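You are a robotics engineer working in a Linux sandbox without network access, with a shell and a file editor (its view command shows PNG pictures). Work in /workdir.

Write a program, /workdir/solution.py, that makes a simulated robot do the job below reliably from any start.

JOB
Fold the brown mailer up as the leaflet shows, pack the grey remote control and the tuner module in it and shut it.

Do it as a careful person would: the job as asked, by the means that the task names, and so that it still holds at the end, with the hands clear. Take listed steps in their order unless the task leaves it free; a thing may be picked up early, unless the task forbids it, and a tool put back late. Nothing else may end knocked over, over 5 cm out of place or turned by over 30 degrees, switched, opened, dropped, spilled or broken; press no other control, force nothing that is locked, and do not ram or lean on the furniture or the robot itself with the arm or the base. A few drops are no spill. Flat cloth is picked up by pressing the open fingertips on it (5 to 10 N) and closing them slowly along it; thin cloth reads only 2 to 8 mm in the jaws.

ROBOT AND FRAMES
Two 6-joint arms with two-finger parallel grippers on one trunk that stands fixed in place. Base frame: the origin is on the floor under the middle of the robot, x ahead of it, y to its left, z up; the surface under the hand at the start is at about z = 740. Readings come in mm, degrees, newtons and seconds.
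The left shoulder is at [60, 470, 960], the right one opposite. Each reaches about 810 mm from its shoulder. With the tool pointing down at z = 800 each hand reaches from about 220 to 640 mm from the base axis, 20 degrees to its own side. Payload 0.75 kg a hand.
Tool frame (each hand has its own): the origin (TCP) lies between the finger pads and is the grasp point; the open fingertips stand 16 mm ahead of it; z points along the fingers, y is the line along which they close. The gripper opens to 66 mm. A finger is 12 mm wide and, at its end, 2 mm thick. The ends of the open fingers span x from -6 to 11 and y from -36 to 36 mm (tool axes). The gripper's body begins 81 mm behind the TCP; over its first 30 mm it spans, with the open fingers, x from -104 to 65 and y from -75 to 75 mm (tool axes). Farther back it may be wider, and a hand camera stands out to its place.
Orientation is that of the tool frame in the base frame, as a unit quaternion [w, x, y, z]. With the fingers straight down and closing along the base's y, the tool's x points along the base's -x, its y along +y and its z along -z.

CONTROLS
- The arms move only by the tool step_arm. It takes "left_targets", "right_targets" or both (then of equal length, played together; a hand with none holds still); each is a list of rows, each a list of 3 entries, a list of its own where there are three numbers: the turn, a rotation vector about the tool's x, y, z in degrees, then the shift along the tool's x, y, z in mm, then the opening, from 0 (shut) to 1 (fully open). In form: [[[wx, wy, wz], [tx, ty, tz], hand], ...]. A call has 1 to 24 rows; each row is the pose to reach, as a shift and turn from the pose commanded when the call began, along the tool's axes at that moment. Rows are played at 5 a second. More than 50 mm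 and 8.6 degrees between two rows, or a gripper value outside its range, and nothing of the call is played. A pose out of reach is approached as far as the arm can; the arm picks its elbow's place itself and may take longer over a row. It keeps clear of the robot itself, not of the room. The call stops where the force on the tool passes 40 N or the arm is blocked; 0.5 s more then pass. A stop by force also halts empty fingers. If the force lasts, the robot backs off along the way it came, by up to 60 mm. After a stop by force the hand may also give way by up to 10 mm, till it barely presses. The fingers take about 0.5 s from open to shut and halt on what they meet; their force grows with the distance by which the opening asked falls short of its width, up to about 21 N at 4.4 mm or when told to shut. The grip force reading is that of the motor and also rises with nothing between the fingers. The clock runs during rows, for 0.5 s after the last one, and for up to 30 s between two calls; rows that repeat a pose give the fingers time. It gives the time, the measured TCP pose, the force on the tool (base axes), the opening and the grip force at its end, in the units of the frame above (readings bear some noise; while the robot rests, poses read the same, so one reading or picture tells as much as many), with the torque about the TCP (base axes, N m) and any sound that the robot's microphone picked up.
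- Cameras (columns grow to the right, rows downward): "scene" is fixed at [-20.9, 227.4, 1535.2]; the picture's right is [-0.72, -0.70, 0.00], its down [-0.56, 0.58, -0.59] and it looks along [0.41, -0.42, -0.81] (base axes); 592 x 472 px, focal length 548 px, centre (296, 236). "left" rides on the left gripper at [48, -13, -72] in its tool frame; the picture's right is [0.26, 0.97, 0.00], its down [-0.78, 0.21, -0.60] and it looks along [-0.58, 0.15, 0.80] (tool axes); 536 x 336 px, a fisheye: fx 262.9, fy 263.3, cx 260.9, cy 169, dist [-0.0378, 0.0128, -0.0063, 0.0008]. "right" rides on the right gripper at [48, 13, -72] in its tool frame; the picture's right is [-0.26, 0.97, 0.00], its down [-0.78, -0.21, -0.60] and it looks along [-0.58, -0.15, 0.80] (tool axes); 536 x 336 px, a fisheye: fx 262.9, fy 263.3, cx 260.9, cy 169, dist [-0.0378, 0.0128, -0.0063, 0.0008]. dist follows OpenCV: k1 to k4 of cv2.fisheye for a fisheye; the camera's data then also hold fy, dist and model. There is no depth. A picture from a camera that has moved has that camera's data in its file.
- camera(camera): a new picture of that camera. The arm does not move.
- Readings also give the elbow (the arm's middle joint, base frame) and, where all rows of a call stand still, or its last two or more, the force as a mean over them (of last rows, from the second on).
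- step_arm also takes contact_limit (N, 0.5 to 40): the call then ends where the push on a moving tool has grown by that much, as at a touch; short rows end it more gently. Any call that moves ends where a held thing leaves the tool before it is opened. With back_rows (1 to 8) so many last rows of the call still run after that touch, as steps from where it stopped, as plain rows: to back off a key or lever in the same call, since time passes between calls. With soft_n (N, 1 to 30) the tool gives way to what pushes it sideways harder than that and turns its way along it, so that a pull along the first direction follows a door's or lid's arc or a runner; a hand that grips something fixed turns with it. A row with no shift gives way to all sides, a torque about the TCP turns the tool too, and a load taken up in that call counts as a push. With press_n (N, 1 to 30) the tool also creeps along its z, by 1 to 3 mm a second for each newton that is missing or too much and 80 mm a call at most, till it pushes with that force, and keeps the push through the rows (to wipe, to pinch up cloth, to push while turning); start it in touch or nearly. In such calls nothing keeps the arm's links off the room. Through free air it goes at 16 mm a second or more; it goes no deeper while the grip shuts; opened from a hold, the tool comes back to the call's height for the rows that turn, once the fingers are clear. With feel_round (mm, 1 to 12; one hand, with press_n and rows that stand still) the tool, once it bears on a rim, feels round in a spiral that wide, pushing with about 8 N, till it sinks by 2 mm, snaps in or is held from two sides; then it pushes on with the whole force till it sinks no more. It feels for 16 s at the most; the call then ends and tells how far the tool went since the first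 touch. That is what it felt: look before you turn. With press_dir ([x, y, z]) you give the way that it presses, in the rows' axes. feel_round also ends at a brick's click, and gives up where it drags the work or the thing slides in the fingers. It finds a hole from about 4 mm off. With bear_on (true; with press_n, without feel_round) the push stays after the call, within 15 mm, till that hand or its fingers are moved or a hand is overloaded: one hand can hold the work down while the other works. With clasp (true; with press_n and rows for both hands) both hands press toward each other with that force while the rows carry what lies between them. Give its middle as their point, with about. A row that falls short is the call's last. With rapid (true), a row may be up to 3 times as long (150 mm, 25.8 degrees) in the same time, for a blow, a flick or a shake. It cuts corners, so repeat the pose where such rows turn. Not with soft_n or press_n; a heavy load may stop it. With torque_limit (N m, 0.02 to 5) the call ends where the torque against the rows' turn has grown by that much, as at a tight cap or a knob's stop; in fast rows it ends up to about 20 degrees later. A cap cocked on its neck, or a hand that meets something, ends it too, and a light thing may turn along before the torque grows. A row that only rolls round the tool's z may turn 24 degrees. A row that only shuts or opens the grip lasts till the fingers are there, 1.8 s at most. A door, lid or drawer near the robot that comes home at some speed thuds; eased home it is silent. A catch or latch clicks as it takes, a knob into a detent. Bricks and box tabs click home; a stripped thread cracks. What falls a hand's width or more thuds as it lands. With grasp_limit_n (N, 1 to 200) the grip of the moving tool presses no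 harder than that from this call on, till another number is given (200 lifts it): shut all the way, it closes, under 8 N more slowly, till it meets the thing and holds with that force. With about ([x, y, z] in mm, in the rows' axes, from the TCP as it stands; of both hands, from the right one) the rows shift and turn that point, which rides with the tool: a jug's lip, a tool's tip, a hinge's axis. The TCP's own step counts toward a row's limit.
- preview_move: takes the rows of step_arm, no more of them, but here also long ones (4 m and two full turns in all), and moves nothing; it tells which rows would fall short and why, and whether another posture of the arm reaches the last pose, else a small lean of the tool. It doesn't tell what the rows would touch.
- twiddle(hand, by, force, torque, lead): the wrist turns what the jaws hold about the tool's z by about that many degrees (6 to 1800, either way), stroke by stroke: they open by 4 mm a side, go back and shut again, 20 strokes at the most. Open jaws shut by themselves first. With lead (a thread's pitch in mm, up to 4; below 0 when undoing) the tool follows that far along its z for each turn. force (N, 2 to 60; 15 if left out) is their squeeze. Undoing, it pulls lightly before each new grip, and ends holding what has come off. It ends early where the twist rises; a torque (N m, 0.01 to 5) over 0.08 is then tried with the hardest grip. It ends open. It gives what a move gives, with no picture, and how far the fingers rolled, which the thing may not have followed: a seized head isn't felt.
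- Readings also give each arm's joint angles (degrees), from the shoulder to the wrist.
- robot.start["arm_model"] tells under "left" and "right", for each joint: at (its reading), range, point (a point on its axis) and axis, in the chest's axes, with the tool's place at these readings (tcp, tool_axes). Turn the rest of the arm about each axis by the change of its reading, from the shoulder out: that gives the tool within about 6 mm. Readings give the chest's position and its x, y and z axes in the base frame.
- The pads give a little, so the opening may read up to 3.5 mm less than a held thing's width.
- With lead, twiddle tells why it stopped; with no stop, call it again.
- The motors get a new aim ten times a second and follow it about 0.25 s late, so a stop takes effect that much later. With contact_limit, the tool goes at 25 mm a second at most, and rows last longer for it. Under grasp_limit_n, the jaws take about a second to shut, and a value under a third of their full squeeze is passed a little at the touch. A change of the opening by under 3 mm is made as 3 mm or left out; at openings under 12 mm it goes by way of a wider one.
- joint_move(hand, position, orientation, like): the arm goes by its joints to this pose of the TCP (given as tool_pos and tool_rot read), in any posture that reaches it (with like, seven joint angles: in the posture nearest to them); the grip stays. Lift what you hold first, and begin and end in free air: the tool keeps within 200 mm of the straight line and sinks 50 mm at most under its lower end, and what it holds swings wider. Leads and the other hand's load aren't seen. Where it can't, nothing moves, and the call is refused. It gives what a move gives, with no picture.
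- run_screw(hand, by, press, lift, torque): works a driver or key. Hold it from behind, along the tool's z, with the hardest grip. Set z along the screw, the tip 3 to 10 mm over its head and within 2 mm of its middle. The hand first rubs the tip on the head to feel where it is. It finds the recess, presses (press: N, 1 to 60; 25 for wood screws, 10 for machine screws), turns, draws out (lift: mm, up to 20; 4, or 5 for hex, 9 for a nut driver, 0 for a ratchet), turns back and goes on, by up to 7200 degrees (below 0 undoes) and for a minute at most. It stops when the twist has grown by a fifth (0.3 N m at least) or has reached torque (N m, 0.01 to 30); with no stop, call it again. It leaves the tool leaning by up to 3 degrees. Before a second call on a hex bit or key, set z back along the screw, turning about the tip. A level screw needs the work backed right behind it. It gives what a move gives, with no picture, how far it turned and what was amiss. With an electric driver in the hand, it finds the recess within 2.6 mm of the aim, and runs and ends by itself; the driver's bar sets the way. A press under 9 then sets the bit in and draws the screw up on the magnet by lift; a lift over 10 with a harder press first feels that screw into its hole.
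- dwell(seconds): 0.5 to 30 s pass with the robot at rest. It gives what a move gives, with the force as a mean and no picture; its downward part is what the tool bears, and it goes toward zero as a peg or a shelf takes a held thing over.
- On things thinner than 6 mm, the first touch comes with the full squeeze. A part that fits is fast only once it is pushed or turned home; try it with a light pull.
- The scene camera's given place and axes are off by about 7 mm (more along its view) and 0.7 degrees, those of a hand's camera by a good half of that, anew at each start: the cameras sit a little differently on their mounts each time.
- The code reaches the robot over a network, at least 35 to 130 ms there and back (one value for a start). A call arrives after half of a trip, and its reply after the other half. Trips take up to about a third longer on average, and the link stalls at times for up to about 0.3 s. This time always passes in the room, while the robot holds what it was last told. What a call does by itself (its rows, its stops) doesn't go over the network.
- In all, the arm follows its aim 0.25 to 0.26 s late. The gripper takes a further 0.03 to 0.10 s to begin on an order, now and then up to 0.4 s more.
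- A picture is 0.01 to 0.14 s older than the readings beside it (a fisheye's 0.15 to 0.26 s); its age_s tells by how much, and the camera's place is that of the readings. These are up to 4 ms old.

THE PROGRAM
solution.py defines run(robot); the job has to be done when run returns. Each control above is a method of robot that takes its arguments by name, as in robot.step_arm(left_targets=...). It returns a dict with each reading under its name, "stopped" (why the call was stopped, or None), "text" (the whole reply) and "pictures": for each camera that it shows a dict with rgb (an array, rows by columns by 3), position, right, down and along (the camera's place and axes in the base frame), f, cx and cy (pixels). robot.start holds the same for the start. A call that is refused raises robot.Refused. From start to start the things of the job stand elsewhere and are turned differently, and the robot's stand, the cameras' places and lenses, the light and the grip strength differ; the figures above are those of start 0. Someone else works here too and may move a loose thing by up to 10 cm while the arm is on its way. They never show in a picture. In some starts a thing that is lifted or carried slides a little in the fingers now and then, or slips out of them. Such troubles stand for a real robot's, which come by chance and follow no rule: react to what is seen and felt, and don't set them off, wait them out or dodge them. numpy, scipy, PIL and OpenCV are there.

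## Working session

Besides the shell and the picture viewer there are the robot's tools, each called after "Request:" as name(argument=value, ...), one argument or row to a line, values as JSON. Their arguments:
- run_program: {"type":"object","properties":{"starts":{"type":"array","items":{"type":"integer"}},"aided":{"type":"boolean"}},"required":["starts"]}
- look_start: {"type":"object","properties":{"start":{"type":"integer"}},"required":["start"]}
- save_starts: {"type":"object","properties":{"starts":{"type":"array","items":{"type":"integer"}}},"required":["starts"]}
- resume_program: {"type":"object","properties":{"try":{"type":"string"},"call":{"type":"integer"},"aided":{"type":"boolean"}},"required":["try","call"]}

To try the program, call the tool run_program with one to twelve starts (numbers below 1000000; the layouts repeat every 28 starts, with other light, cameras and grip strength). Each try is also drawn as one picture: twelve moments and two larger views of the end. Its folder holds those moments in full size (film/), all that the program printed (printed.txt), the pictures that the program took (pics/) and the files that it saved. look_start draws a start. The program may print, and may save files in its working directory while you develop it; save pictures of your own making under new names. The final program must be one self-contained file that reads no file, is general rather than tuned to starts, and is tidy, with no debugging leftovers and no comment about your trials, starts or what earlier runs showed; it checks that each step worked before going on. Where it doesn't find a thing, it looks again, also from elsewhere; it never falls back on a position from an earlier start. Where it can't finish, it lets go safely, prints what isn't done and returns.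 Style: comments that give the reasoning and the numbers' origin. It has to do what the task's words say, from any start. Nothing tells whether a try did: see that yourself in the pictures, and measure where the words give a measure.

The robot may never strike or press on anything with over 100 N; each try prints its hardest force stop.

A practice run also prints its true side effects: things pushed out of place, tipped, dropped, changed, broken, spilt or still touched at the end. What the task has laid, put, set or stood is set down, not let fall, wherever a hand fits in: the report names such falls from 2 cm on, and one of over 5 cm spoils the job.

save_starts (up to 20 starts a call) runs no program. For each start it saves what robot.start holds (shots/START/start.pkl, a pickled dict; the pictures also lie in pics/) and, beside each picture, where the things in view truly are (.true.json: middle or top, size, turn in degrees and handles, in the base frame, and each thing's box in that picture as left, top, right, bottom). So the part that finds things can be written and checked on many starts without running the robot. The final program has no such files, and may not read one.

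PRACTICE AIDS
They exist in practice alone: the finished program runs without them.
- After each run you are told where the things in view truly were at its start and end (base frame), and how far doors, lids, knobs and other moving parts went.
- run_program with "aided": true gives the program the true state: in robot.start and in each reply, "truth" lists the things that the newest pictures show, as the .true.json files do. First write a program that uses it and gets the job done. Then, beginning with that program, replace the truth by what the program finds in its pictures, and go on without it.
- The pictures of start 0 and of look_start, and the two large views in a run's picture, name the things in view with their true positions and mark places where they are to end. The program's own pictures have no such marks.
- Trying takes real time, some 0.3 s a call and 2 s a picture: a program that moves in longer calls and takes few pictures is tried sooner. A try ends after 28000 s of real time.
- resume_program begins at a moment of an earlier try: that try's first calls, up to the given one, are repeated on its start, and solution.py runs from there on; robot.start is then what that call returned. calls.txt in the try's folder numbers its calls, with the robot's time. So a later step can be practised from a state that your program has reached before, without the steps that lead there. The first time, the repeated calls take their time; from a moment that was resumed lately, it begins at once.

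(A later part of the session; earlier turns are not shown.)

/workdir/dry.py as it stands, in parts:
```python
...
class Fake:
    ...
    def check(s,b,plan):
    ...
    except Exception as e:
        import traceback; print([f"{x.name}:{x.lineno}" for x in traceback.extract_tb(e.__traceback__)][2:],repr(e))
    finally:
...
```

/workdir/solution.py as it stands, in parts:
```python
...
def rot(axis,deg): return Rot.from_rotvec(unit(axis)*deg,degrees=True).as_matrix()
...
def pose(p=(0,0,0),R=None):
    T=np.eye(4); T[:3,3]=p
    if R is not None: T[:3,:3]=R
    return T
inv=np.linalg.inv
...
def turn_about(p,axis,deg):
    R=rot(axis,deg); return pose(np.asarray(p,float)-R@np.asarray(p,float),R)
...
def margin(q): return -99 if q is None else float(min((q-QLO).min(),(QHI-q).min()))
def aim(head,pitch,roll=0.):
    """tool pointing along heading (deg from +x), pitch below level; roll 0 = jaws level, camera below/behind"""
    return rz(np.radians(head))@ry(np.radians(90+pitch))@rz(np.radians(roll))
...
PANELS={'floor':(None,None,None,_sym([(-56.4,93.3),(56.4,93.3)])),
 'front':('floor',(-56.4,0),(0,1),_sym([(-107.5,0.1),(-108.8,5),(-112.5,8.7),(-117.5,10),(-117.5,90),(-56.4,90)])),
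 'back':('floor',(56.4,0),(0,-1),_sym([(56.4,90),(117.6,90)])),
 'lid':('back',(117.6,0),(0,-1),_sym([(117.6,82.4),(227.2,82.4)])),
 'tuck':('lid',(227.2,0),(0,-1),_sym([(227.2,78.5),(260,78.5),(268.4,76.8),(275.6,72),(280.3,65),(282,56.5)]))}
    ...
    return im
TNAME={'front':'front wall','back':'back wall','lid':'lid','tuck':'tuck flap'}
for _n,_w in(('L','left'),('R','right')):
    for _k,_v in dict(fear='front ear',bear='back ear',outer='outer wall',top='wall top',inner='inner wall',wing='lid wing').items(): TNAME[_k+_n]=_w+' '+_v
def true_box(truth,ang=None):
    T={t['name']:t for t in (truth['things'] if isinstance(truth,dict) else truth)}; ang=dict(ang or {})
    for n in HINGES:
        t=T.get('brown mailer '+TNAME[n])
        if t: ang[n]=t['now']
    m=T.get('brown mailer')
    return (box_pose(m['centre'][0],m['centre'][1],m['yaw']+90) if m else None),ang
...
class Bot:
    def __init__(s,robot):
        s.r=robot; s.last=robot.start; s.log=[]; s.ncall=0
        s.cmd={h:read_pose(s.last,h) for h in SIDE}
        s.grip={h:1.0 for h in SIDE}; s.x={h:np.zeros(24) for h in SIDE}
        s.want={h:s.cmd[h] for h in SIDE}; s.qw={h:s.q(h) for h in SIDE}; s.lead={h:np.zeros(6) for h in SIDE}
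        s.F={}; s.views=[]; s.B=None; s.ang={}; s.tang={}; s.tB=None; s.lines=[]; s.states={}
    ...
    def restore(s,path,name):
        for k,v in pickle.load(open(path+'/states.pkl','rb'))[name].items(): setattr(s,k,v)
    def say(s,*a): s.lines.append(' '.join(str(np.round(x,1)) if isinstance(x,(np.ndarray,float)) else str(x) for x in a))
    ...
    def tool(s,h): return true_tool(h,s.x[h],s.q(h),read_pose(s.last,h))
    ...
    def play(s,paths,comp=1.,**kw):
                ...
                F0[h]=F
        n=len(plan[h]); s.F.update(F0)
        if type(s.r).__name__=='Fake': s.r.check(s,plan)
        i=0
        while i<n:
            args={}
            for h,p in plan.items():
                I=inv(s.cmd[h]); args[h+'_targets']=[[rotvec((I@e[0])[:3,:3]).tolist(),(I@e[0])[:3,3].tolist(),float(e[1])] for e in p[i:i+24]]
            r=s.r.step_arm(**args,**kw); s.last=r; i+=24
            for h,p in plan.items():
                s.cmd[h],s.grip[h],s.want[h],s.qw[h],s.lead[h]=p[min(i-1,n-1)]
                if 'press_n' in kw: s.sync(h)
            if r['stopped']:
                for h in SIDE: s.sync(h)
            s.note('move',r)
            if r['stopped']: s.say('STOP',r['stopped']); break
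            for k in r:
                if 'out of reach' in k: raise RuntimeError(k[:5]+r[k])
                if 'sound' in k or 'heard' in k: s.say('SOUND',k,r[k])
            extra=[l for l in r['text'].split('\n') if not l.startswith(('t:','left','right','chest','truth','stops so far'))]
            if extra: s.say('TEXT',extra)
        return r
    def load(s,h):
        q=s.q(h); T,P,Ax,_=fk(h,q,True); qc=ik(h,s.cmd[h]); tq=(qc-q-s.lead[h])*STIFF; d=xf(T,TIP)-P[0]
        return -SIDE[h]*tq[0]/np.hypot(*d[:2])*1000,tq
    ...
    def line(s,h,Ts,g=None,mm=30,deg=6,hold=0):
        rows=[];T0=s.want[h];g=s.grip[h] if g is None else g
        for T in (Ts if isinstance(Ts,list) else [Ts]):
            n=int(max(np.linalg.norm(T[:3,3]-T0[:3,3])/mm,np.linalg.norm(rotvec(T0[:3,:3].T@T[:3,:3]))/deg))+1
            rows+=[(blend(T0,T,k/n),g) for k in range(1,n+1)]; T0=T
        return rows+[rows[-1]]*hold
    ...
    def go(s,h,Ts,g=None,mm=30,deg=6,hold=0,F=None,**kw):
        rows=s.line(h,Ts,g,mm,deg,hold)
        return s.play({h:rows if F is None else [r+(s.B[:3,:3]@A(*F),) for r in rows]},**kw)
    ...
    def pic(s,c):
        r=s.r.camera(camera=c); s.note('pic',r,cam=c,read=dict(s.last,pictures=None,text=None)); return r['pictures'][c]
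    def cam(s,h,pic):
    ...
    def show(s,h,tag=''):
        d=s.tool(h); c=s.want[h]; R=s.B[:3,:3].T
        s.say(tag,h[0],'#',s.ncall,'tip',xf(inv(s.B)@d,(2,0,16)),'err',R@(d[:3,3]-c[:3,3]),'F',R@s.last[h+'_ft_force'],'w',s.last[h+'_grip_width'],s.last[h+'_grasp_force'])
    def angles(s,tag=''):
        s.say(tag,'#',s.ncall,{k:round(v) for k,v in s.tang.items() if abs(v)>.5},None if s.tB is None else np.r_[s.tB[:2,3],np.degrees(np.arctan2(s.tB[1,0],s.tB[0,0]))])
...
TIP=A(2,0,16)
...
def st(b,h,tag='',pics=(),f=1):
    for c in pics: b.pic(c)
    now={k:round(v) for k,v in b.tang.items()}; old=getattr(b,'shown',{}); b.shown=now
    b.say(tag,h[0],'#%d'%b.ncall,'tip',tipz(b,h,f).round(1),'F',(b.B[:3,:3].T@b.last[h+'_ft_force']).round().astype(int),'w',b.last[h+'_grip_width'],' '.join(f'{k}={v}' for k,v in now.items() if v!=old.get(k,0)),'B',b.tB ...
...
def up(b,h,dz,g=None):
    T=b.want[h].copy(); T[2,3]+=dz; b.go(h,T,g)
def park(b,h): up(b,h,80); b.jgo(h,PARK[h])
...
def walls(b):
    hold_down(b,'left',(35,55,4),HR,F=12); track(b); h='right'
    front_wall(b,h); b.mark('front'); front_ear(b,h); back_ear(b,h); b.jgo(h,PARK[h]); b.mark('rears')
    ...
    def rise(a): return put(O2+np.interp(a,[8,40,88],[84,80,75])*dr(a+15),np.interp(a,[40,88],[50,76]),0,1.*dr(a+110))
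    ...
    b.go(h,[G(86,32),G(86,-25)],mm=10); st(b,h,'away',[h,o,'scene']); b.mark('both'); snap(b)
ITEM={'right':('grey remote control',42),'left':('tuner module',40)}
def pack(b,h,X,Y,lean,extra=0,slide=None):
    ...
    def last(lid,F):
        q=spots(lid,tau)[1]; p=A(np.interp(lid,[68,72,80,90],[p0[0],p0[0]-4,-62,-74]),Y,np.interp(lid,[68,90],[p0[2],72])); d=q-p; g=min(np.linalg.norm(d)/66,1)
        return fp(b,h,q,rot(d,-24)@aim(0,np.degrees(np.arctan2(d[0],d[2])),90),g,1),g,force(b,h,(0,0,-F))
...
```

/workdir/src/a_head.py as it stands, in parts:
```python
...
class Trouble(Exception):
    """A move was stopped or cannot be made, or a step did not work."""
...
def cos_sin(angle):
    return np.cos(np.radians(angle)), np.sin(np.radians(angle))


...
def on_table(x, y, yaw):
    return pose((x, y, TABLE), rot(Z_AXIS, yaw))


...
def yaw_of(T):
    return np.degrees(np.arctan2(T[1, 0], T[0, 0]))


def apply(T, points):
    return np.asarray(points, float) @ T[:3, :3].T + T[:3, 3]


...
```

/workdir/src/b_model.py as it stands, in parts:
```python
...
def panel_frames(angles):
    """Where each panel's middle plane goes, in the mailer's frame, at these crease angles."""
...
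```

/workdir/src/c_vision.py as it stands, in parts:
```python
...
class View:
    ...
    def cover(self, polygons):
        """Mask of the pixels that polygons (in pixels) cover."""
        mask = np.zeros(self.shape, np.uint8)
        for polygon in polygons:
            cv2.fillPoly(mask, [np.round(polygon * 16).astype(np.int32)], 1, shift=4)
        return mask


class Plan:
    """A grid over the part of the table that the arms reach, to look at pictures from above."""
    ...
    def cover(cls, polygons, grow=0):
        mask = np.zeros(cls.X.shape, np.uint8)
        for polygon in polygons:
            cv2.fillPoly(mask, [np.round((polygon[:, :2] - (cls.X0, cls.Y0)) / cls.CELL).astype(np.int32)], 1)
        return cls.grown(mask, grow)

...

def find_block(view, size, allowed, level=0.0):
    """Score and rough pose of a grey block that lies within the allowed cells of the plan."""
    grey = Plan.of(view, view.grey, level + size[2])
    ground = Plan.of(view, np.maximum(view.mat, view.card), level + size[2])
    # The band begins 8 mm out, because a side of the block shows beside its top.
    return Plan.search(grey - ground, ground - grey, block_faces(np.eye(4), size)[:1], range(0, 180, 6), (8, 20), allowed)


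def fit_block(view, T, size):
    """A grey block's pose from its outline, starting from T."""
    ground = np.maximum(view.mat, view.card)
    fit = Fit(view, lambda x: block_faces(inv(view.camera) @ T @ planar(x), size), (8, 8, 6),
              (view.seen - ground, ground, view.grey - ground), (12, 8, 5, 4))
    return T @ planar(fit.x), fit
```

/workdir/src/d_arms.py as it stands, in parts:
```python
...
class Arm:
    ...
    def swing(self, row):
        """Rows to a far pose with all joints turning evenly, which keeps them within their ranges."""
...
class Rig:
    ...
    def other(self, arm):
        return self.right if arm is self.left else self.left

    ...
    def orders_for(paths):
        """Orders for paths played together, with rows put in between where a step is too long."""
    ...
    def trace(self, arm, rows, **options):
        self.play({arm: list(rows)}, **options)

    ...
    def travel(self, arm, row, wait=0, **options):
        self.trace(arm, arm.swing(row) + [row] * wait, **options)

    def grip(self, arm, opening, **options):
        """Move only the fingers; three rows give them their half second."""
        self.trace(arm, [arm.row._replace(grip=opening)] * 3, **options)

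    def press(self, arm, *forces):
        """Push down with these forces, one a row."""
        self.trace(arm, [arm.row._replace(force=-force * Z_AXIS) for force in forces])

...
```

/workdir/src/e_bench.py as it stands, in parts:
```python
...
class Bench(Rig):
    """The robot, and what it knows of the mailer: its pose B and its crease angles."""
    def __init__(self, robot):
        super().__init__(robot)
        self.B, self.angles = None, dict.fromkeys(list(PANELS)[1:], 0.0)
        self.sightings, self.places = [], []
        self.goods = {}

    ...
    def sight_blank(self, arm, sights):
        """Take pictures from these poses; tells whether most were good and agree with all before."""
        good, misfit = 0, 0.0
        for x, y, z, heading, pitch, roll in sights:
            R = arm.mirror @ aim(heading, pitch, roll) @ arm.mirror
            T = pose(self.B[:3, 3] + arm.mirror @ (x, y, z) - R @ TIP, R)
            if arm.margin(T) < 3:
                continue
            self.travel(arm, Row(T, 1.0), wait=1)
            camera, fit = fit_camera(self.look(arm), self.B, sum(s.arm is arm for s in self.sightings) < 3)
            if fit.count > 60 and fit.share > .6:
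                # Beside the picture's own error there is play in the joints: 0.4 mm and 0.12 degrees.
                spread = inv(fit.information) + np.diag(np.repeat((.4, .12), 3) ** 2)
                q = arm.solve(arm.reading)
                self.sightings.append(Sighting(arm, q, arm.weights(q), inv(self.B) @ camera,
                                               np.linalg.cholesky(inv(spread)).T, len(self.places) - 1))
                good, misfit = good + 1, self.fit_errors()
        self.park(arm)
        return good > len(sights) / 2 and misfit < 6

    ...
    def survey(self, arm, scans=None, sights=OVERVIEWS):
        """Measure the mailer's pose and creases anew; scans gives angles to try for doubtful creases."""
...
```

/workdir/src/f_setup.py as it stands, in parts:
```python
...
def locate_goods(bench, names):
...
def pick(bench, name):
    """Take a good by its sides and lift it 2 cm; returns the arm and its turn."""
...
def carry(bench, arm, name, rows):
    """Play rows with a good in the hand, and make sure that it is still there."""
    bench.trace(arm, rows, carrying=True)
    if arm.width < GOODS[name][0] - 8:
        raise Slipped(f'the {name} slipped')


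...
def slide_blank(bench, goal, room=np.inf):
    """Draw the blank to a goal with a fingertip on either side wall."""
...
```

```bash
cd /workdir && cat > src/g_fold.py <<'E'


# -------------------------------------------------------------------------------- folding the tray
# A crease of this card springs back fully from 12 degrees, and from more to about 0.58 of the
# excess. So a flap that is to stay upright is first folded nearly double.

HOLD = 12       # N on the floor panel: far more than it takes to bend a crease (2 to 3 N)


def hold_floor(bench, arm, x=0, pitch=60):
    R = aim(-90, pitch, 180)
    bench.travel(arm, bench.at(arm, (x, 42, 85), R))
    bench.go(arm, bench.at(arm, (x, 42, 10), R), mm=15)
    bench.trace(arm, [bench.at(arm, (x, 42, 4), R, force=(0, 0, -HOLD * k)) for k in (.2, .4, .7, 1)])


def let_go(bench, arm):
    bench.press(arm, .6 * HOLD, .3 * HOLD, 0)
    bench.rise(arm, 80)


def sole(R, finger):
    """How far the lowest corner of a fingertip lies under the middle of its inner edge."""
    return -min((R @ (x, finger * y, 0))[2] for x in (-5.5, 5.5) for y in (0, 2))


def beside(bench, arm, x, y, z, pitch, grip=1.0, force=(0, 0, 0)):
    """The row for the outer finger's tip at a side flap; its jaws close across the flap's edge."""
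    R = aim(-90, pitch, -90)
    return bench.at(arm, (x, y, z + sole(R, 1)), R, grip, 1, force)


def pry_up(bench, arm, x, edge, length, squeeze, top, depth):
    """Lift a side flap off the table by its edge.

    No finger fits under flat card. So the outer pad stands on the table, the jaws press it against
    the edge with a set force, and it rises, taking the edge along by friction. The inner finger
    stays in the air, and the other hand takes up the push.
    """
    holder, hinge = bench.other(arm), edge - length

    def row(y, z, angle=0.0, share=0.0, grip=1.0):
        c, s = cos_sin(angle)
        return beside(bench, arm, x, y, z, 81, force=.75 * squeeze * share * vec(0, -c, -s))._replace(grip=grip)

    def braced(shares):
        push = row(edge, 0, share=1 - 4 / squeeze).force
        return [holder.row._replace(force=-HOLD * Z_AXIS - k * push) for k in shares]

    bench.travel(arm, row(edge + 7, 80))
    bench.go(arm, row(edge + 7, 5), mm=15)
    bench.go(arm, row(edge + 7, -depth), row(edge + 2, -depth), mm=2)
    bench.play({arm: [row(edge, -depth, 0, k, 0.0) for k in (.3, .6, 1)], holder: braced((.3, .6, 1))},
               grasp_limit_n=squeeze)
    arc = [(hinge + length * cos_sin(a)[0], length * cos_sin(a)[1], a) for a in range(1, top + 1)]
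    bench.trace(arm, [row(*place, 1, 0.0) for place in arc])
    y, z, _ = arc[-1]
    bench.play({arm: [row(y, z + 1, top, .5), row(y + 5, z + 3)], holder: braced((.5, 0))}, grasp_limit_n=200)
    bench.go(arm, row(edge + 7, z + 3), mm=15)


def crease_ear(bench, arm, end, depth):
    """Leave an ear upright; end is 1 for the back wall's and -1 for the front wall's."""
    name = f'{arm.name} {"back" if end > 0 else "front"} ear'
    if bench.angles[name] < 15:
        pry_up(bench, arm, 82 * end, 143, 53, 4, 53, depth)
    else:
        bench.travel(arm, beside(bench, arm, 82 * end, 150, 80, 80))

    def row(y, z, angle=0):
        # The hand stands upright at the front, where the deck is near; at the back it leans to reach.
        return beside(bench, arm, 82 * end, y, z, np.interp(angle, (80, 140), (65 if end > 0 else 80, 80)), .8)

    def under(angle):
        (c, s), r = cos_sin(angle), np.interp(angle, (10, 45), (48, 42))
        return row(EAR_Y + r * c + HALF * s, r * s - HALF * c, angle)

    bench.go(arm, row(149, 6), row(138, 7), *map(under, range(20, 161, 10)), mm=10, wait=2)
    bench.go(arm, row(80, 45, 160), row(100, 70, 160), row(100, 110, 160))
    bench.angles[name] = 86.0


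def prepare_side(bench, arm):
    """Crease both ears of a side, and bend its inner wall so that a finger fits under it later."""
    holder, inner = bench.other(arm), f'{arm.name} inner'
    ears = {1: f'{arm.name} back ear', -1: f'{arm.name} front ear'}
    bench.park(arm)
    hold_floor(bench, holder)
    bench.survey(arm)
    for depth in (1.5, 3, 2, 4):        # mm by which the finger aims under the table's top
        for end, ear in ears.items():
            if bench.angles[ear] < 75:
                crease_ear(bench, arm, end, depth)
        if bench.angles[inner] < 14:
            pry_up(bench, arm, -3, 221, 60, 9, 46, depth)
            bench.angles[inner] = 20.0
            bench.rise(arm, 80)
        bench.survey(arm, {inner: range(0, 45, 5), **dict.fromkeys(ears.values(), range(0, 101, 10))})
        if bench.angles[inner] >= 14 and all(bench.angles[ear] >= 75 for ear in ears.values()):
            return
    raise Trouble(f'the flaps on the {arm.name} could not be lifted')


def tilt_wall(bench, arm, end):
    """Bend the back (end 1) or front wall up by its ear, so that a finger fits under it later."""
    name, R, pinch = ('back', aim(0, 96), (36, 36)) if end > 0 else ('front', aim(0, 76), (30, 38))
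    point = vec((WALL_X + pinch[0]) * end, EAR_Y + 1, HALF + pinch[1]) + 10 * R[:, 2]

    def row(angle, grip=0.0, over=0):
        T = turn_about((WALL_X * end, 0, HALF), -end * Y_AXIS, angle) @ pose(point, R)
        return bench.at(arm, T[:3, 3] + (0, 0, over), T[:3, :3], grip)

    for _ in range(3):
        now = bench.angles[name]
        bench.travel(arm, row(now, .4, 60))
        bench.go(arm, row(now, .4), mm=15, wait=1)
        bench.grip(arm, 0.0, grasp_limit_n=200)
        # Beyond 54 degrees the hand's camera would meet the other ear.
        bench.trace(arm, map(row, [*np.arange(now, 54, 3), 54, 54, 49, 44, 39, 34]))
        bench.grip(arm, .3)
        bench.rise(arm, 70)
        bench.angles[name] = 15.0
        bench.survey(arm, {name: range(0, 41, 3)})
        if bench.angles[name] > 8:
            return
    raise Trouble(f'the {name} wall could not be lifted')


def raise_front(bench, arm):
    """Push the front wall upright with one finger, and end holding it between both."""
    def row(x, z, grip=1.0, upright=0.0, force=0.0):
        R = rot(X_AXIS, -15 * upright) @ aim(0, 84 + 6 * upright, -90)
        return bench.at(arm, (x, 44, z + sole(aim(0, 84, -90), 1)), R, grip, 1, (force, 0, 0))

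    def under(angle, r, grip=1.0):
        c, s = cos_sin(angle)
        return row(-WALL_X - r * c - HALF * s, max(r * s - HALF * c, 0), grip, np.interp(angle, (30, 90), (0, 1)),
                   grip * np.interp(angle, (0, 30, 90), (1, 1.6, 2.5)))

    bench.travel(arm, row(-125, 80))
    bench.go(arm, row(-125, 4), mm=15, wait=1)
    bench.go(arm, row(-112, 4), mm=4)
    bench.trace(arm, [under(a, np.interp(a, (0, 50), (56, 46))) for a in (*range(6, 31, 3), *range(35, 91, 5))])
    bench.trace(arm, [under(90, r, grip) for r, grip in ((43, .8), (40, .6), (38, .4), (36, .2), (36, 0), (36, 0))])
    bench.angles['front'] = 87.0


def astride(bench, arm, x, z, pitch, grip, y=EAR_Y + 1):
    """The row for fingers that reach in over the front wall, one on each side of a side wall."""
    R = aim(0, pitch, 180)
    return bench.at(arm, (x, y, z + sole(R, 0)), R, grip)


def prop_front(bench, arm):
    """Stand the open fingers astride the front ear: they pin the floor and keep the front wall up."""
    bench.travel(arm, astride(bench, arm, 0, 100, 56, .4))
    bench.go(arm, astride(bench, arm, 10, 35, 48, .4), astride(bench, arm, 23, 9, 44, .4), mm=12, wait=1)
    bench.go(arm, astride(bench, arm, 26, CARD, 44, .4), mm=3, wait=1)
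    bench.press(arm, 3, 6, 10, 14)


def raise_back(bench, arm):
    """Raise the back wall by the lid's far end, where it takes least force, till its ear is in the other hand."""
    holder, start = bench.other(arm), bench.angles['back']

    def row(angle, inward, away=(0, 0, 0)):
        # The lower finger goes under the tuck from the side, and the hand rolls as the lid rises.
        share = np.interp(angle, (start, 90), (0, 1))
        point = vec(WALL_X + 200, 78.5, 0) + inward * vec(.33, -.82, -.47)
        R = aim(-68 - 4 * share, 28, -90 + 80 * share)
        return bench.at(arm, apply(turn_about((WALL_X, 0, HALF), -Y_AXIS, angle), point) + away, R, 1.0, 1)

    bench.travel(arm, row(start - 3, -25, (0, 0, 60)))
    bench.go(arm, row(start - 3, 16, (0, 35, 0)), row(start - 3, 16), mm=12)
    # The lid's own crease gives by some degrees, so the push goes on to 96.
    bench.trace(arm, [row(a, np.interp(a, (start, start + 20), (16, 32))) for a in np.linspace(start, 96, 31)])
    bench.trace(holder, [holder.row._replace(grip=0.0, force=-10 * Z_AXIS)] * 3, grasp_limit_n=200)
    bench.go(arm, row(86, 32), row(86, -25), mm=10)
    bench.angles['back'] = 87.0


def at_side(bench, arm, y, z, pitch, width=0.0, force=(0, 0)):
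    """The row for the inner finger's tip at a side wall, 22 mm ahead of its middle to miss the lid."""
    R = aim(-90, pitch, -90) @ rot(Y_AXIS, -12)
    return bench.at(arm, (-22, y, z), R, width / OPEN, -1, (0, *force))


def roll_side(bench, arm):
    """Raise an outer side wall, roll the inner wall over the ears, and press its tabs into their slots."""
    def row(*place, **more):
        return at_side(bench, arm, *place, **more)

    def raising(angle):
        # The shut fingers push just beyond the outer wall's top crease.
        point = (SIDE_Y, HALF) + np.interp(angle, (8, 40, 88), (84, 80, 75)) * vec(*cos_sin(angle + 15))
        return row(*point, np.interp(angle, (40, 88), (50, 76)), force=cos_sin(angle + 110))

    def both(y, z, outer_y, outer_z):
        return row(y, z, np.degrees(np.arctan2(outer_y - y, z - outer_z)), np.hypot(outer_y - y, z - outer_z))

    bench.travel(arm, row(232, 45, 50))
    bench.go(arm, row(226, 10, 50), mm=12, wait=1)
    bench.go(arm, *(row(*p, 50) for p in ((214, 10), (209, 21), (201, 31), (186, 31), (171, 34))), mm=4)
    bench.trace(arm, map(raising, (*range(10, 31, 2), *range(33, 85, 3))))
    # The outer finger now holds the outer wall up while the inner one sweeps the inner wall down:
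    # y and z of the one tip and of the other.
    bench.trace(arm, [row(85, 74, 76, width) for width in (2, 7, 15, 24, 26)])
    tips = vec((85, 74, 110, 68), (79, 66, 107, 60), (75, 56, 104, 52), (68, 40, 98, 40), (65, 29, 96, 33),
               (73, 28.5, 95, 32), (80, 30.5, 95, 32), (87, 33, 95, 32))
    for a, b in zip(tips, tips[1:]):
        bench.trace(arm, [both(*p) for p in np.linspace(a, b, 5)[1:]])
    bench.trace(arm, [row(90.5, 32, pitch) for pitch in (83, 83, 86, 90, 90)])
    # Sliding down the pinched wall draws the tabs to their slots.
    for heights in ((31, 30, 28, 26), (24, 22, 20, 18)):
        bench.trace(arm, [row(90.5, z, 90, force=(0, -min(12, 3 * (32 - z)))) for z in heights], grasp_limit_n=14)
    bench.trace(arm, [Row(arm.tool() @ pose((0, 0, -3)), .4)] * 3, grasp_limit_n=200)
    bench.rise(arm, 60)
    bench.go(arm, row(89, 80, 90), wait=3)
    bench.go(arm, row(89, 69, 90), mm=4, wait=1)
    bench.trace(arm, [row(89, 65, 90, force=(0, -force)) for force in (3, 6, 9, 12, 15, 18, 20, 20)])
    bench.rise(arm, 30)


def lock_side(bench, arm):
    bench.clicks = 0
    roll_side(bench, arm)
    if bench.clicks < 2:
        raise Trouble(f'the tabs of the {arm.name} wall did not click home')
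    bench.angles.update({f'{arm.name} {part}': 90.0 for part in ('outer', 'top', 'inner', 'front ear', 'back ear')})


def prepare_left(bench):
    prepare_side(bench, bench.left)
    bench.park(bench.left)
    let_go(bench, bench.right)


def prepare_right(bench):
    prepare_side(bench, bench.right)


def tilt_walls(bench):
    tilt_wall(bench, bench.right, 1)
    if bench.B[0, 3] < WORK_X - 7:
        # With the lid off the table there is room under the leaning leaflet.
        let_go(bench, bench.left)
        slide_blank(bench, on_table(WORK_X, bench.goal[1, 3], 0))
        hold_floor(bench, bench.left)
    tilt_wall(bench, bench.right, -1)
    let_go(bench, bench.left)


def raise_walls(bench):
    left, right = bench.arms
    hold_floor(bench, left, 22, 66)
    bench.survey(right)
    raise_front(bench, right)
    let_go(bench, left)
    bench.survey(left, {'front': range(10, 101, 10)}, OVERVIEWS[::-1])
    prop_front(bench, left)
    bench.grip(right, .3)
    bench.rise(right, 70)


def raise_lid(bench):
    right = bench.right
    bench.survey(right, {'front': range(10, 101, 10)}, OVERVIEWS[::-1])
    raise_back(bench, right)
    bench.survey(right, {'back': range(10, 101, 10)}, OVERVIEWS[::-1])


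def lock_right(bench):
    lock_side(bench, bench.right)


def lock_left(bench):
    left, right = bench.arms
    bench.go(left, Row(left.row.pose, .4), wait=2)
    bench.rise(left, 90)
    bench.park(left)
    bench.survey(right)
    bench.travel(right, astride(bench, right, -6, 100, 58, .45, 89))
    bench.go(right, astride(bench, right, 6, 40, 53, .45, 89), astride(bench, right, 18, 9, 50, .45, 89), mm=12, wait=1)
    bench.go(right, astride(bench, right, 18, CARD, 50, .45, 89), mm=3, wait=1)
    bench.press(right, 3, 6, 10, 14)
    bench.grip(right, 0.0, grasp_limit_n=200)
    bench.survey(left, None, OVERVIEWS[::-1])
    lock_side(bench, left)
    bench.park(left)
    bench.go(right, Row(right.row.pose, .45), wait=2)
    bench.go(right, astride(bench, right, 6, 40, 53, .45, 89), astride(bench, right, -6, 110, 58, .45, 89), mm=15)
E
cat > src/h_pack.py <<'E'


# ------------------------------------------------------------------------------------- packing
# The lid stands over the back wall, so a hand only gets into the tray leaning toward the front.
# Both goods therefore go in at the back, and the first is drawn forward to make room.

INSIDE = ((-35, 90, 190, -80, 85, 0), (-45, 60, 200, -40, 88, 0))      # poses that see the tray's floor


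def leaning(bench, turn, x, z, lean, grip=0.0, force=(0, 0, 0)):
    """The row for fingertips in the tray's middle plane, with the jaws closing from front to back."""
    R = rot(Y_AXIS, -lean) @ aim(turn, 90)
    return Row(bench.B @ pose(vec(x, 0, z) - TIP[2] * R[:, 2], R), grip, bench.B[:3, :3] @ force)


def leaning_turn(bench, arm):
    return max((90, -90), key=lambda turn: arm.margin(leaning(bench, turn, 16, 10, 22).pose))


def put_in(bench, name, x, lean, extra):
    """Set a good down in the tray at x; its lower edge is 5 mm plus extra over the fingers' reach."""
    arm, _ = pick(bench, name)
    turn, width = leaning_turn(bench, arm), GOODS[name][0]
    z = CARD + 5 + width / 2 * cos_sin(lean)[1] + extra

    def row(height, grip=0.0):
        # Going down half as slanted as the hand leans keeps both fingers clear of the walls.
        return leaning(bench, turn, x - (height - z) * np.tan(np.radians(lean)) / 2, height, lean, grip)

    outside = Row(pose(230 * arm.sign * Y_AXIS) @ row(120).pose, 0.0)
    carry(bench, arm, name, arm.line([Row(pose(90 * Z_AXIS) @ arm.row.pose, 0.0)], mm=15))
    carry(bench, arm, name, arm.swing(outside))
    carry(bench, arm, name, arm.line([row(120), row(z + 8)], mm=15))
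    bench.go(arm, row(z), mm=3, wait=1)
    bench.grip(arm, (width + 8) / OPEN)
    bench.go(arm, row(z + 25, arm.row.grip), mm=8)
    bench.go(arm, row(130, arm.row.grip), mm=15)
    del bench.goods[name]
    return arm


def find_inside(bench, arm, name, x_range):
    """A good's pose in the tray, in the mailer's frame, or None."""
    view = bench.survey(arm, None, INSIDE)
    allowed = Plan.cover([apply(bench.B, [(x_range[i], y, 0) for i, y in ((0, -55), (1, -55), (1, 55), (0, 55))])])
    score, T = find_block(view, GOODS[name], allowed, CARD)
    T, fit = fit_block(view, pose(CARD * Z_AXIS) @ T, GOODS[name])
    return inv(bench.B) @ T if score > .5 and fit.share > .3 else None


def draw_tuner(bench, arm, start, end):
    """Draw the tuner from one x to another with a fingertip on its top."""
    turn, top = leaning_turn(bench, arm), CARD + GOODS['tuner module'][2] - 1

    def row(x, z, force=(0, 0, 0)):
        # The lean suits the place: clear of the lid at the back, and of the front wall ahead.
        return leaning(bench, turn, x + 6, z, np.interp(x, (-24, 16), (17.5, 22)), force=force)

    bench.travel(arm, row(-20, 130))
    bench.go(arm, row(start - 6, top + 25), mm=15)
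    bench.go(arm, row(start, top), mm=4, wait=1)
    bench.trace(arm, [row(start, top, (0, 0, -2))] * 2
                + [row(x, top, (1.5 * np.sign(end - start), 0, -2)) for x in np.linspace(start, end, 12)])
    bench.go(arm, row(end - 2, 60), row(-20, 130), mm=12)


def pack_tuner(bench):
    bench.survey(bench.right)
    locate_goods(bench, bench.goods)
    arm = put_in(bench, 'tuner module', 16, 22, 0)
    # Its front must stay behind x = -49, where the tuck comes down, and the remote needs 42 mm behind it.
    for _ in range(4):
        T = find_inside(bench, arm, 'tuner module', (-36, 36))
        if T is None:
            raise Trouble('the tuner module is not in the mailer')
        if abs(T[0, 3] + 21) < 5:
            break
        draw_tuner(bench, arm, T[0, 3], -20)
    bench.park(arm)


def pack_remote(bench):
    arm = put_in(bench, 'remote control', 28, 27, 3)
    if find_inside(bench, arm, 'remote control', (5, 36)) is None:
        raise Trouble('the remote control is not in the mailer')
    bench.park(arm)


# ------------------------------------------------------------------------------ shutting the lid

SHUT_X = 360        # the lid's top is reached only this near


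def at_front(bench, arm, x, y, z, grip):
    return bench.at(arm, (x, y, z), aim(-90, 85), grip)


def hold_front(bench, arm):
    """Pinch the front wall from above and press down on it."""
    bench.travel(arm, at_front(bench, arm, -75, 220, 100, .45))
    bench.go(arm, *(at_front(bench, arm, x, 28, z, .45) for x, z in ((-75, 90), (-57, 72), (-57, 38))), mm=15, wait=1)
    bench.grip(arm, 0.0, grasp_limit_n=200)


def free_front(bench, arm):
    bench.press(arm, 4, 0)
    bench.grip(arm, .4)
    bench.go(arm, *(at_front(bench, arm, *point, .4) for point in ((-57, 28, 72), (-75, 28, 90), (-75, 220, 100))))


def slide_tray(bench, arm, goal):
    """Slide the tray by its front wall, which the hand holds."""
    bench.go(arm, Row(goal @ inv(bench.B) @ arm.row.pose, 0.0, -Z_AXIS), mm=5, deg=1.5, wait=1)
    bench.B = goal


def crease_tuck(bench, arm):
    """Pinch the tuck from the side and roll it to 112 degrees; it springs back to about 55."""
    lid = panel_frames(bench.angles)['lid']

    def row(angle, y=53, grip=0.0):
        T = lid @ turn_about((TUCK_X, 0, 0), -Y_AXIS, angle) @ pose((TUCK_X + 35, y, 0), aim(-90, 0, -90))
        return bench.at(arm, T[:3, 3], T[:3, :3], grip)

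    now = bench.angles['tuck']
    bench.travel(arm, row(now, 170, .6))
    bench.go(arm, row(now, 53, .6), mm=15, wait=1)
    bench.grip(arm, 0.0, grasp_limit_n=200)
    bench.trace(arm, map(row, [*np.arange(now, 112, 4.5), 112, 112, *range(105, 55, -7)]))
    bench.grip(arm, .4)
    bench.go(arm, row(56, 170, .4), mm=15)
    bench.angles['tuck'] = 54.0


def crease_wing(bench, arm):
    """Sweep a wing round with one fingertip and press it flat on the lid; it springs back to square."""
    lid, name = panel_frames(bench.angles)['lid'], f'{arm.name} wing'

    def row(out, ahead, grip=1.0, force=(0, 0)):
        # Low on the wing, so that the push bends the wing's crease and not the lid's.
        T = lid @ pose((LID_X + 57, WING_Y + out, ahead), aim(-90, 0, 90) @ rot(Y_AXIS, 15))
        return bench.at(arm, T[:3, 3], T[:3, :3], grip, -1, lid[:3, :3] @ (0, *force))

    def behind(angle):
        (c, s), r = cos_sin(angle), np.interp(angle, (30, 90), (45, 39))
        give = np.interp(angle, (0, 25, 50, 100), (0, 6, 6, 0))         # the lid yields to the push
        return row(r * c + 2 * s, r * s - 2 * c + give, force=(-s, c))

    bench.travel(arm, row(95, -22))
    bench.go(arm, row(45, -22), mm=15)
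    bench.trace(arm, map(behind, range(-20, 143, 6)))
    bench.trace(arm, [row(-32, HALF + 33 * g, g) for g in (.8, .6, .4, .2, .1, 0, 0, 0)], grasp_limit_n=10)
    bench.trace(arm, [row(-32, HALF + 33 * g, g) for g in (.3, .6, 1)]
                + [row(*p) for p in ((-20, 42), (0, 45), (20, 42), (40, 40), (70, 40), (100, 40))], grasp_limit_n=200)
    bench.angles[name] = 91.0


def crease_right(bench):
    left, right = bench.arms
    hold_front(bench, left)
    slide_tray(bench, left, on_table(SHUT_X, 0, 0))
    bench.press(left, 3, 6, 8)
    bench.survey(right, None, OVERVIEWS[::-1])
    crease_tuck(bench, right)
    crease_wing(bench, right)
    bench.park(right)
    free_front(bench, left)
    bench.survey(left, {'right wing': range(0, 101, 10), 'tuck': range(0, 91, 10)})
    bench.park(left)


def crease_left(bench):
    left, right = bench.arms
    hold_front(bench, right)
    bench.press(right, 3, 6, 8)
    bench.survey(left, None, OVERVIEWS[::-1])
    crease_wing(bench, left)
    bench.park(left)
    free_front(bench, right)
    bench.survey(right, {'left wing': range(0, 101, 10)})


def shut_lid(bench, arm=None, r=38, tucked=121):
    """Tip the lid over with the tuck folded under, and press it home."""
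    arm, y = arm or bench.right, 10

    def spots(lid, tuck):
        """The fingers' places on the tuck and on the lid, r from their crease, and the tuck's inward normal."""
        frames = panel_frames({**bench.angles, 'lid': lid, 'tuck': tuck})
        return (apply(frames['tuck'], (TUCK_X + r, y, -HALF)), apply(frames['lid'], (TUCK_X - r, y, -HALF)),
                frames['tuck'][:3, 2])

    def pushing(lid, tuck, pitch, off=0):
        point, _, inward = spots(lid, tuck)
        return bench.at(arm, point - off * inward, aim(0, pitch, 90) @ rot(Y_AXIS, -24), 1.0, -1,
                        inward * np.interp(tuck, (bench.angles['tuck'], 100), (0, 2.5)))

    def spanning(front, rear, force):
        across = rear - front
        R = rot(across, -24) @ aim(0, np.degrees(np.arctan2(across[0], across[2])), 90)
        return bench.at(arm, rear, R, min(norm(across) / OPEN, 1.0), 1, force)

    def clamping(lid, tuck, down=0.0):
        c, s = cos_sin(lid)
        return spanning(*spots(lid, tuck)[:2], (-1.2 * c, 0, -1.2 * s - down))

    def leaving(lid, down):
        x, _, z = spots(68, tucked)[0]
        front = vec(np.interp(lid, (68, 72, 80, 90), (x, x - 4, -62, -74)), y, np.interp(lid, (68, 90), (z, 72)))
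        return spanning(front, spots(lid, tucked)[1], (0, 0, -down))

    steps = vec((bench.angles['lid'], bench.angles['tuck'], 72), (10, 80, 86), (22, 93, 102))
    above = pushing(*steps[0], 25)
    bench.travel(arm, above._replace(pose=pose(200 * arm.sign * Y_AXIS) @ above.pose))
    bench.go(arm, above, pushing(*steps[0], 4), mm=15, wait=1)
    for a, b in zip(steps, steps[1:]):
        bench.trace(arm, [pushing(*step) for step in np.linspace(a, b, 8)[1:]])
    bench.trace(arm, [clamping(*step) for step in np.linspace((22, 96, 2.5), (24, tucked, 1.5), 8)] + [clamping(24, tucked)])
    for lids in (range(27, 46, 3), range(48, 61, 2), range(62, 69, 2)):
        bench.trace(arm, [clamping(lid, tucked) for lid in lids])
    for lids in (range(69, 77), range(78, 91, 2)):
        bench.trace(arm, [leaving(lid, 3) for lid in lids])
    bench.trace(arm, [leaving(90, down) for down in (5, 7, 9, 9)])
    bench.rise(arm, 60)
    bench.angles.update(lid=90.0, tuck=90.0)
    bench.survey(arm, {'lid': range(0, 91, 5)})
    if bench.angles['lid'] < 84:
        raise Trouble('the lid did not stay shut')
    bench.park(arm)


STEPS = (set_up, make_room, prepare_left, prepare_right, tilt_walls, raise_walls, raise_lid, lock_right, lock_left,
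         pack_tuner, pack_remote, crease_right, crease_left, shut_lid)


def run(robot):
    bench = Bench(robot)
    try:
        for step in STEPS:
            step(bench)
    except (Trouble, robot.Refused) as trouble:
        print(f'Not finished: {trouble}.')
E
cat > src/probe.py <<'E'


# ============================ development probe (not part of the final program)
import pickle, copy, inspect, traceback, time, os
np.set_printoptions(precision=1, suppress=True, linewidth=250)
TN = {n: 'brown mailer ' + {'front': 'front wall', 'back': 'back wall', 'lid': 'lid', 'tuck': 'tuck flap'}.get(
    n, n.replace('outer', 'outer wall').replace('top', 'wall top').replace('inner', 'inner wall').replace('wing', 'lid wing')) for n in list(PANELS)[1:]}
def short(n): return ''.join(w[0] for w in n.split()[:-1]) + n.split()[-1][:3] if ' ' in n else n
class Spy:
    def __init__(s, robot):
        s.robot, s.start, s.Refused = robot, robot.start, robot.Refused
        s.n = 0; s.ang = {}; s.B = None; s.things = {}; s.lines = []; s.log = []; s.states = {}; s.shown = {}; s.last = robot.start; s.t0 = time.time(); s.note(robot.start)
    def note(s, r):
        T = r.get('truth')
        if T:
            T = {t['name']: t for t in (T['things'] if isinstance(T, dict) else T)}; s.things.update(T)
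            s.ang.update({n: T[k]['now'] for n, k in TN.items() if k in T}); m = T.get('brown mailer')
            if m: s.B = on_table(*m['centre'][:2], m['yaw'] + 90)
        return r
    def call(s, f, k):
        r = s.note(getattr(s.robot, f)(**k)); s.n += 1
        if f != 'camera': s.last = r
        if r.get('stopped'): s.say('STOP', r['stopped'][:90])
        if r.get('heard'): s.say('HEARD', r['heard'])
        for key in r:
            if 'out of reach' in key: s.say('REACH', key[:6], str(r[key])[:150])
        return r
    def step_arm(s, **k): return s.call('step_arm', k)
    def camera(s, **k): return s.call('camera', k)
    def dwell(s, **k): return s.call('dwell', k)
    def say(s, *a): s.lines.append(f'#{s.n} ' + ' '.join(str(np.round(x, 1)) if isinstance(x, (np.ndarray, float)) else str(x) for x in a))
    def changes(s):
        now = {k: round(v) for k, v in s.ang.items()}; out = ' '.join(f'{short(k)}={v}' for k, v in now.items() if abs(v - s.shown.get(k, 0)) > 1)
        s.shown.update({k: v for k, v in now.items() if abs(v - s.shown.get(k, 0)) > 1})
        if s.B is not None:
            b = vec(*s.B[:2, 3], yaw_of(s.B)).round().astype(int)
            if abs(b - s.shown.get('B', 0)).max() > 1: s.shown['B'] = b; out += f' B{b}'
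        return out
def caller():
    skip = ('caller', 'play', 'trace', 'go', 'travel', 'grip', 'press', 'rise', 'park', 'carry', 'look', 'survey', 'measure', 'wrapped', '<genexpr>', '<listcomp>')
    f = inspect.currentframe()
    while f.f_code.co_name in skip: f = f.f_back
    return f'{f.f_code.co_name}:{f.f_lineno - f.f_code.co_firstlineno}'
def wrap(cls, name):
    def deco(g):
        f = cls[name] if isinstance(cls, dict) else getattr(cls, name)
        def wrapped(*a, **k): return g(f, *a, **k)
        cls.__setitem__(name, wrapped) if isinstance(cls, dict) else setattr(cls, name, wrapped)
    return deco
@wrap(Rig, 'play')
def play(f, b, paths, *a, **k):
    s = b.robot
    if hasattr(type(s.robot), 'check'): s.robot.check(b, b.orders_for(paths), caller())
    try: return f(b, paths, *a, **k)
    finally:
        arm = list(paths)[0]
        if b.B is not None: s.say('.', caller(), arm.name[0], b.tip(arm), 'F', (arm.mirror @ b.B[:3, :3].T @ s.last[arm.name + '_ft_force']).round().astype(int), 'w', arm.width, s.changes())
@wrap(Rig, 'look')
def look(f, b, arm=None):
    s = b.robot; v = f(b, arm); v.arm = arm
    s.log.append(dict(n=s.n, cam=arm.name if arm else 'scene', by=caller(), picture=v.picture, camera=v.camera, seen=v.seen > 0, B=b.B, angles=dict(b.angles), tB=s.B, tang=dict(s.ang), things={k: t for k, t in s.things.items() if 'mailer' not in k}, goods=dict(b.goods)))
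    return v
def off(s, B): return None if s.B is None else vec(*(inv(s.B) @ B)[:2, 3], yaw_of(inv(s.B) @ B))
FITS = []
@wrap(Fit, '__init__')
def fit_init(f, self, *a): f(self, *a); FITS.append(self)
def fit_says(): x = FITS[-1]; return f'n{x.count} s{x.share:.2f} e{x.error:.2f}'
@wrap(Bench, 'measure')
def measure(f, b, view, B, scans):
    ok = f(b, view, B, scans); s = b.robot; s.log[-1].update(fitB=b.B, fit=dict(b.angles), ok=ok, scans=scans)
    s.say('SURVEY', caller(), view.arm.name[0], ok, fit_says(), 'B', vec(*b.B[:2, 3], yaw_of(b.B)).round(), 'off', off(s, b.B), ' '.join(f'{short(k)}={v:.0f}/{s.ang.get(k, -99):.0f}' for k, v in b.angles.items() if (abs(v - s.ang.get(k, v)) > 5 or k in (scans or ()))))
    return ok
@wrap(Bench, 'fit_errors')
def fit_errors(f, b): m = f(b); b.robot.say('. cal', b.sightings[-1].arm.name[0], fit_says(), 'misfit', m, 'off', off(b.robot, b.B)); return m
@wrap(globals(), 'fit_block')
def _fit_block(f, view, T, size):
    R, fit = f(view, T, size); s = SPY[0]; t = s.things.get('tuner module' if size[0] == 40 else 'grey remote control')
    s.say('BLOCK', caller(), fit_says(), vec(*R[:2, 3], yaw_of(R)).round(), 'off', t and vec(*(R[:2, 3] - t['centre'][:2]), (yaw_of(R) - t['yaw'] + 90) % 180 - 90)); return R, fit
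@wrap(globals(), 'find_block')
def _find_block(f, view, size, *a):
    sc, T = f(view, size, *a); SPY[0].say('. find', size[1], f'{sc:.2f}', vec(*T[:2, 3], yaw_of(T)).round()); return sc, T
SPY = []
def freeze(b):
    return dict(B=b.B, angles=dict(b.angles), goods=dict(b.goods), places=list(b.places), sightings=[(x.arm.name, *x[1:]) for x in b.sightings], more={k: v for k, v in vars(b).items() if k not in ('robot', 'arms', 'left', 'right', 'sightings', 'B', 'angles', 'goods', 'places')},
                arms=[(a.errors, tuple(a.order.row), tuple(a.order[1:])) for a in b.arms], spy=(b.robot.n, dict(b.robot.ang), b.robot.B, dict(b.robot.things)), last={k: v for k, v in b.robot.last.items() if k != 'pictures'})
def thaw(b, st):
    b.B, b.angles, b.goods, b.places = st['B'], dict(st['angles']), dict(st['goods']), list(st['places']); vars(b).update(st['more'])
    b.sightings = [Sighting(getattr(b, x[0]), *x[1:]) for x in st['sightings']]
    for a, (e, row, rest) in zip(b.arms, st['arms']): a.errors = e; a.order = Order(Row(*row), *rest)
    s = b.robot; s.n, s.ang, s.B, s.things = st['spy']
def run(robot):
    s = Spy(robot); SPY[:] = [s]; b = Bench(s); names = [f.__name__ for f in STEPS]; first = 0
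    try:
        if RESUME:
            import glob
            thaw(b, pickle.load(open(glob.glob(f'/workdir/runs/{RESUME[0]:03d}_*/states.pkl')[0], 'rb'))[RESUME[1]]); first = names.index(RESUME[1]) + 1
        if hasattr(type(robot), 'prepare'): first = robot.prepare(b, names, first)
        for f in STEPS[first:]:
            f(b); s.states[f.__name__] = freeze(b); s.say('MARK', f.__name__, 't', s.last.get('t'), f'real {time.time() - s.t0:.0f}', s.changes())
            if f.__name__ == UNTIL: break
        print('ok')
    except Exception as e:
        s.say('FAIL', [f'{x.name}:{x.lineno}' for x in traceback.extract_tb(e.__traceback__) if x.name != 'wrapped'][1:], repr(e)); print(s.lines[-1][-150:])
    finally:
        open('say.txt', 'w').write('\n'.join(s.lines) + '\n'); pickle.dump(s.log, open('log.pkl', 'wb')); pickle.dump(s.states, open('states.pkl', 'wb'))
E
cat > mk.sh <<'E'
#!/bin/bash
# mk.sh final | mk.sh [until] [run mark]
cd /workdir; cat src/[a-h]_*.py > solution.py
[ "$1" = final ] && exit
cat src/probe.py >> solution.py
echo "UNTIL = '$1'" >> solution.py
if [ -n "$2" ]; then echo "RESUME = ($2, '$3')" >> solution.py; grep "MARK $3 " runs/$(printf %03d $2)_*/say.txt; else echo "RESUME = None" >> solution.py; fi
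[ -f src/extra.py ] && cat src/extra.py >> solution.py
python3 -m py_compile solution.py
E
./mk.sh make_room && wc solution.py
```

```text
 1671 10327 78879 solution.py
```

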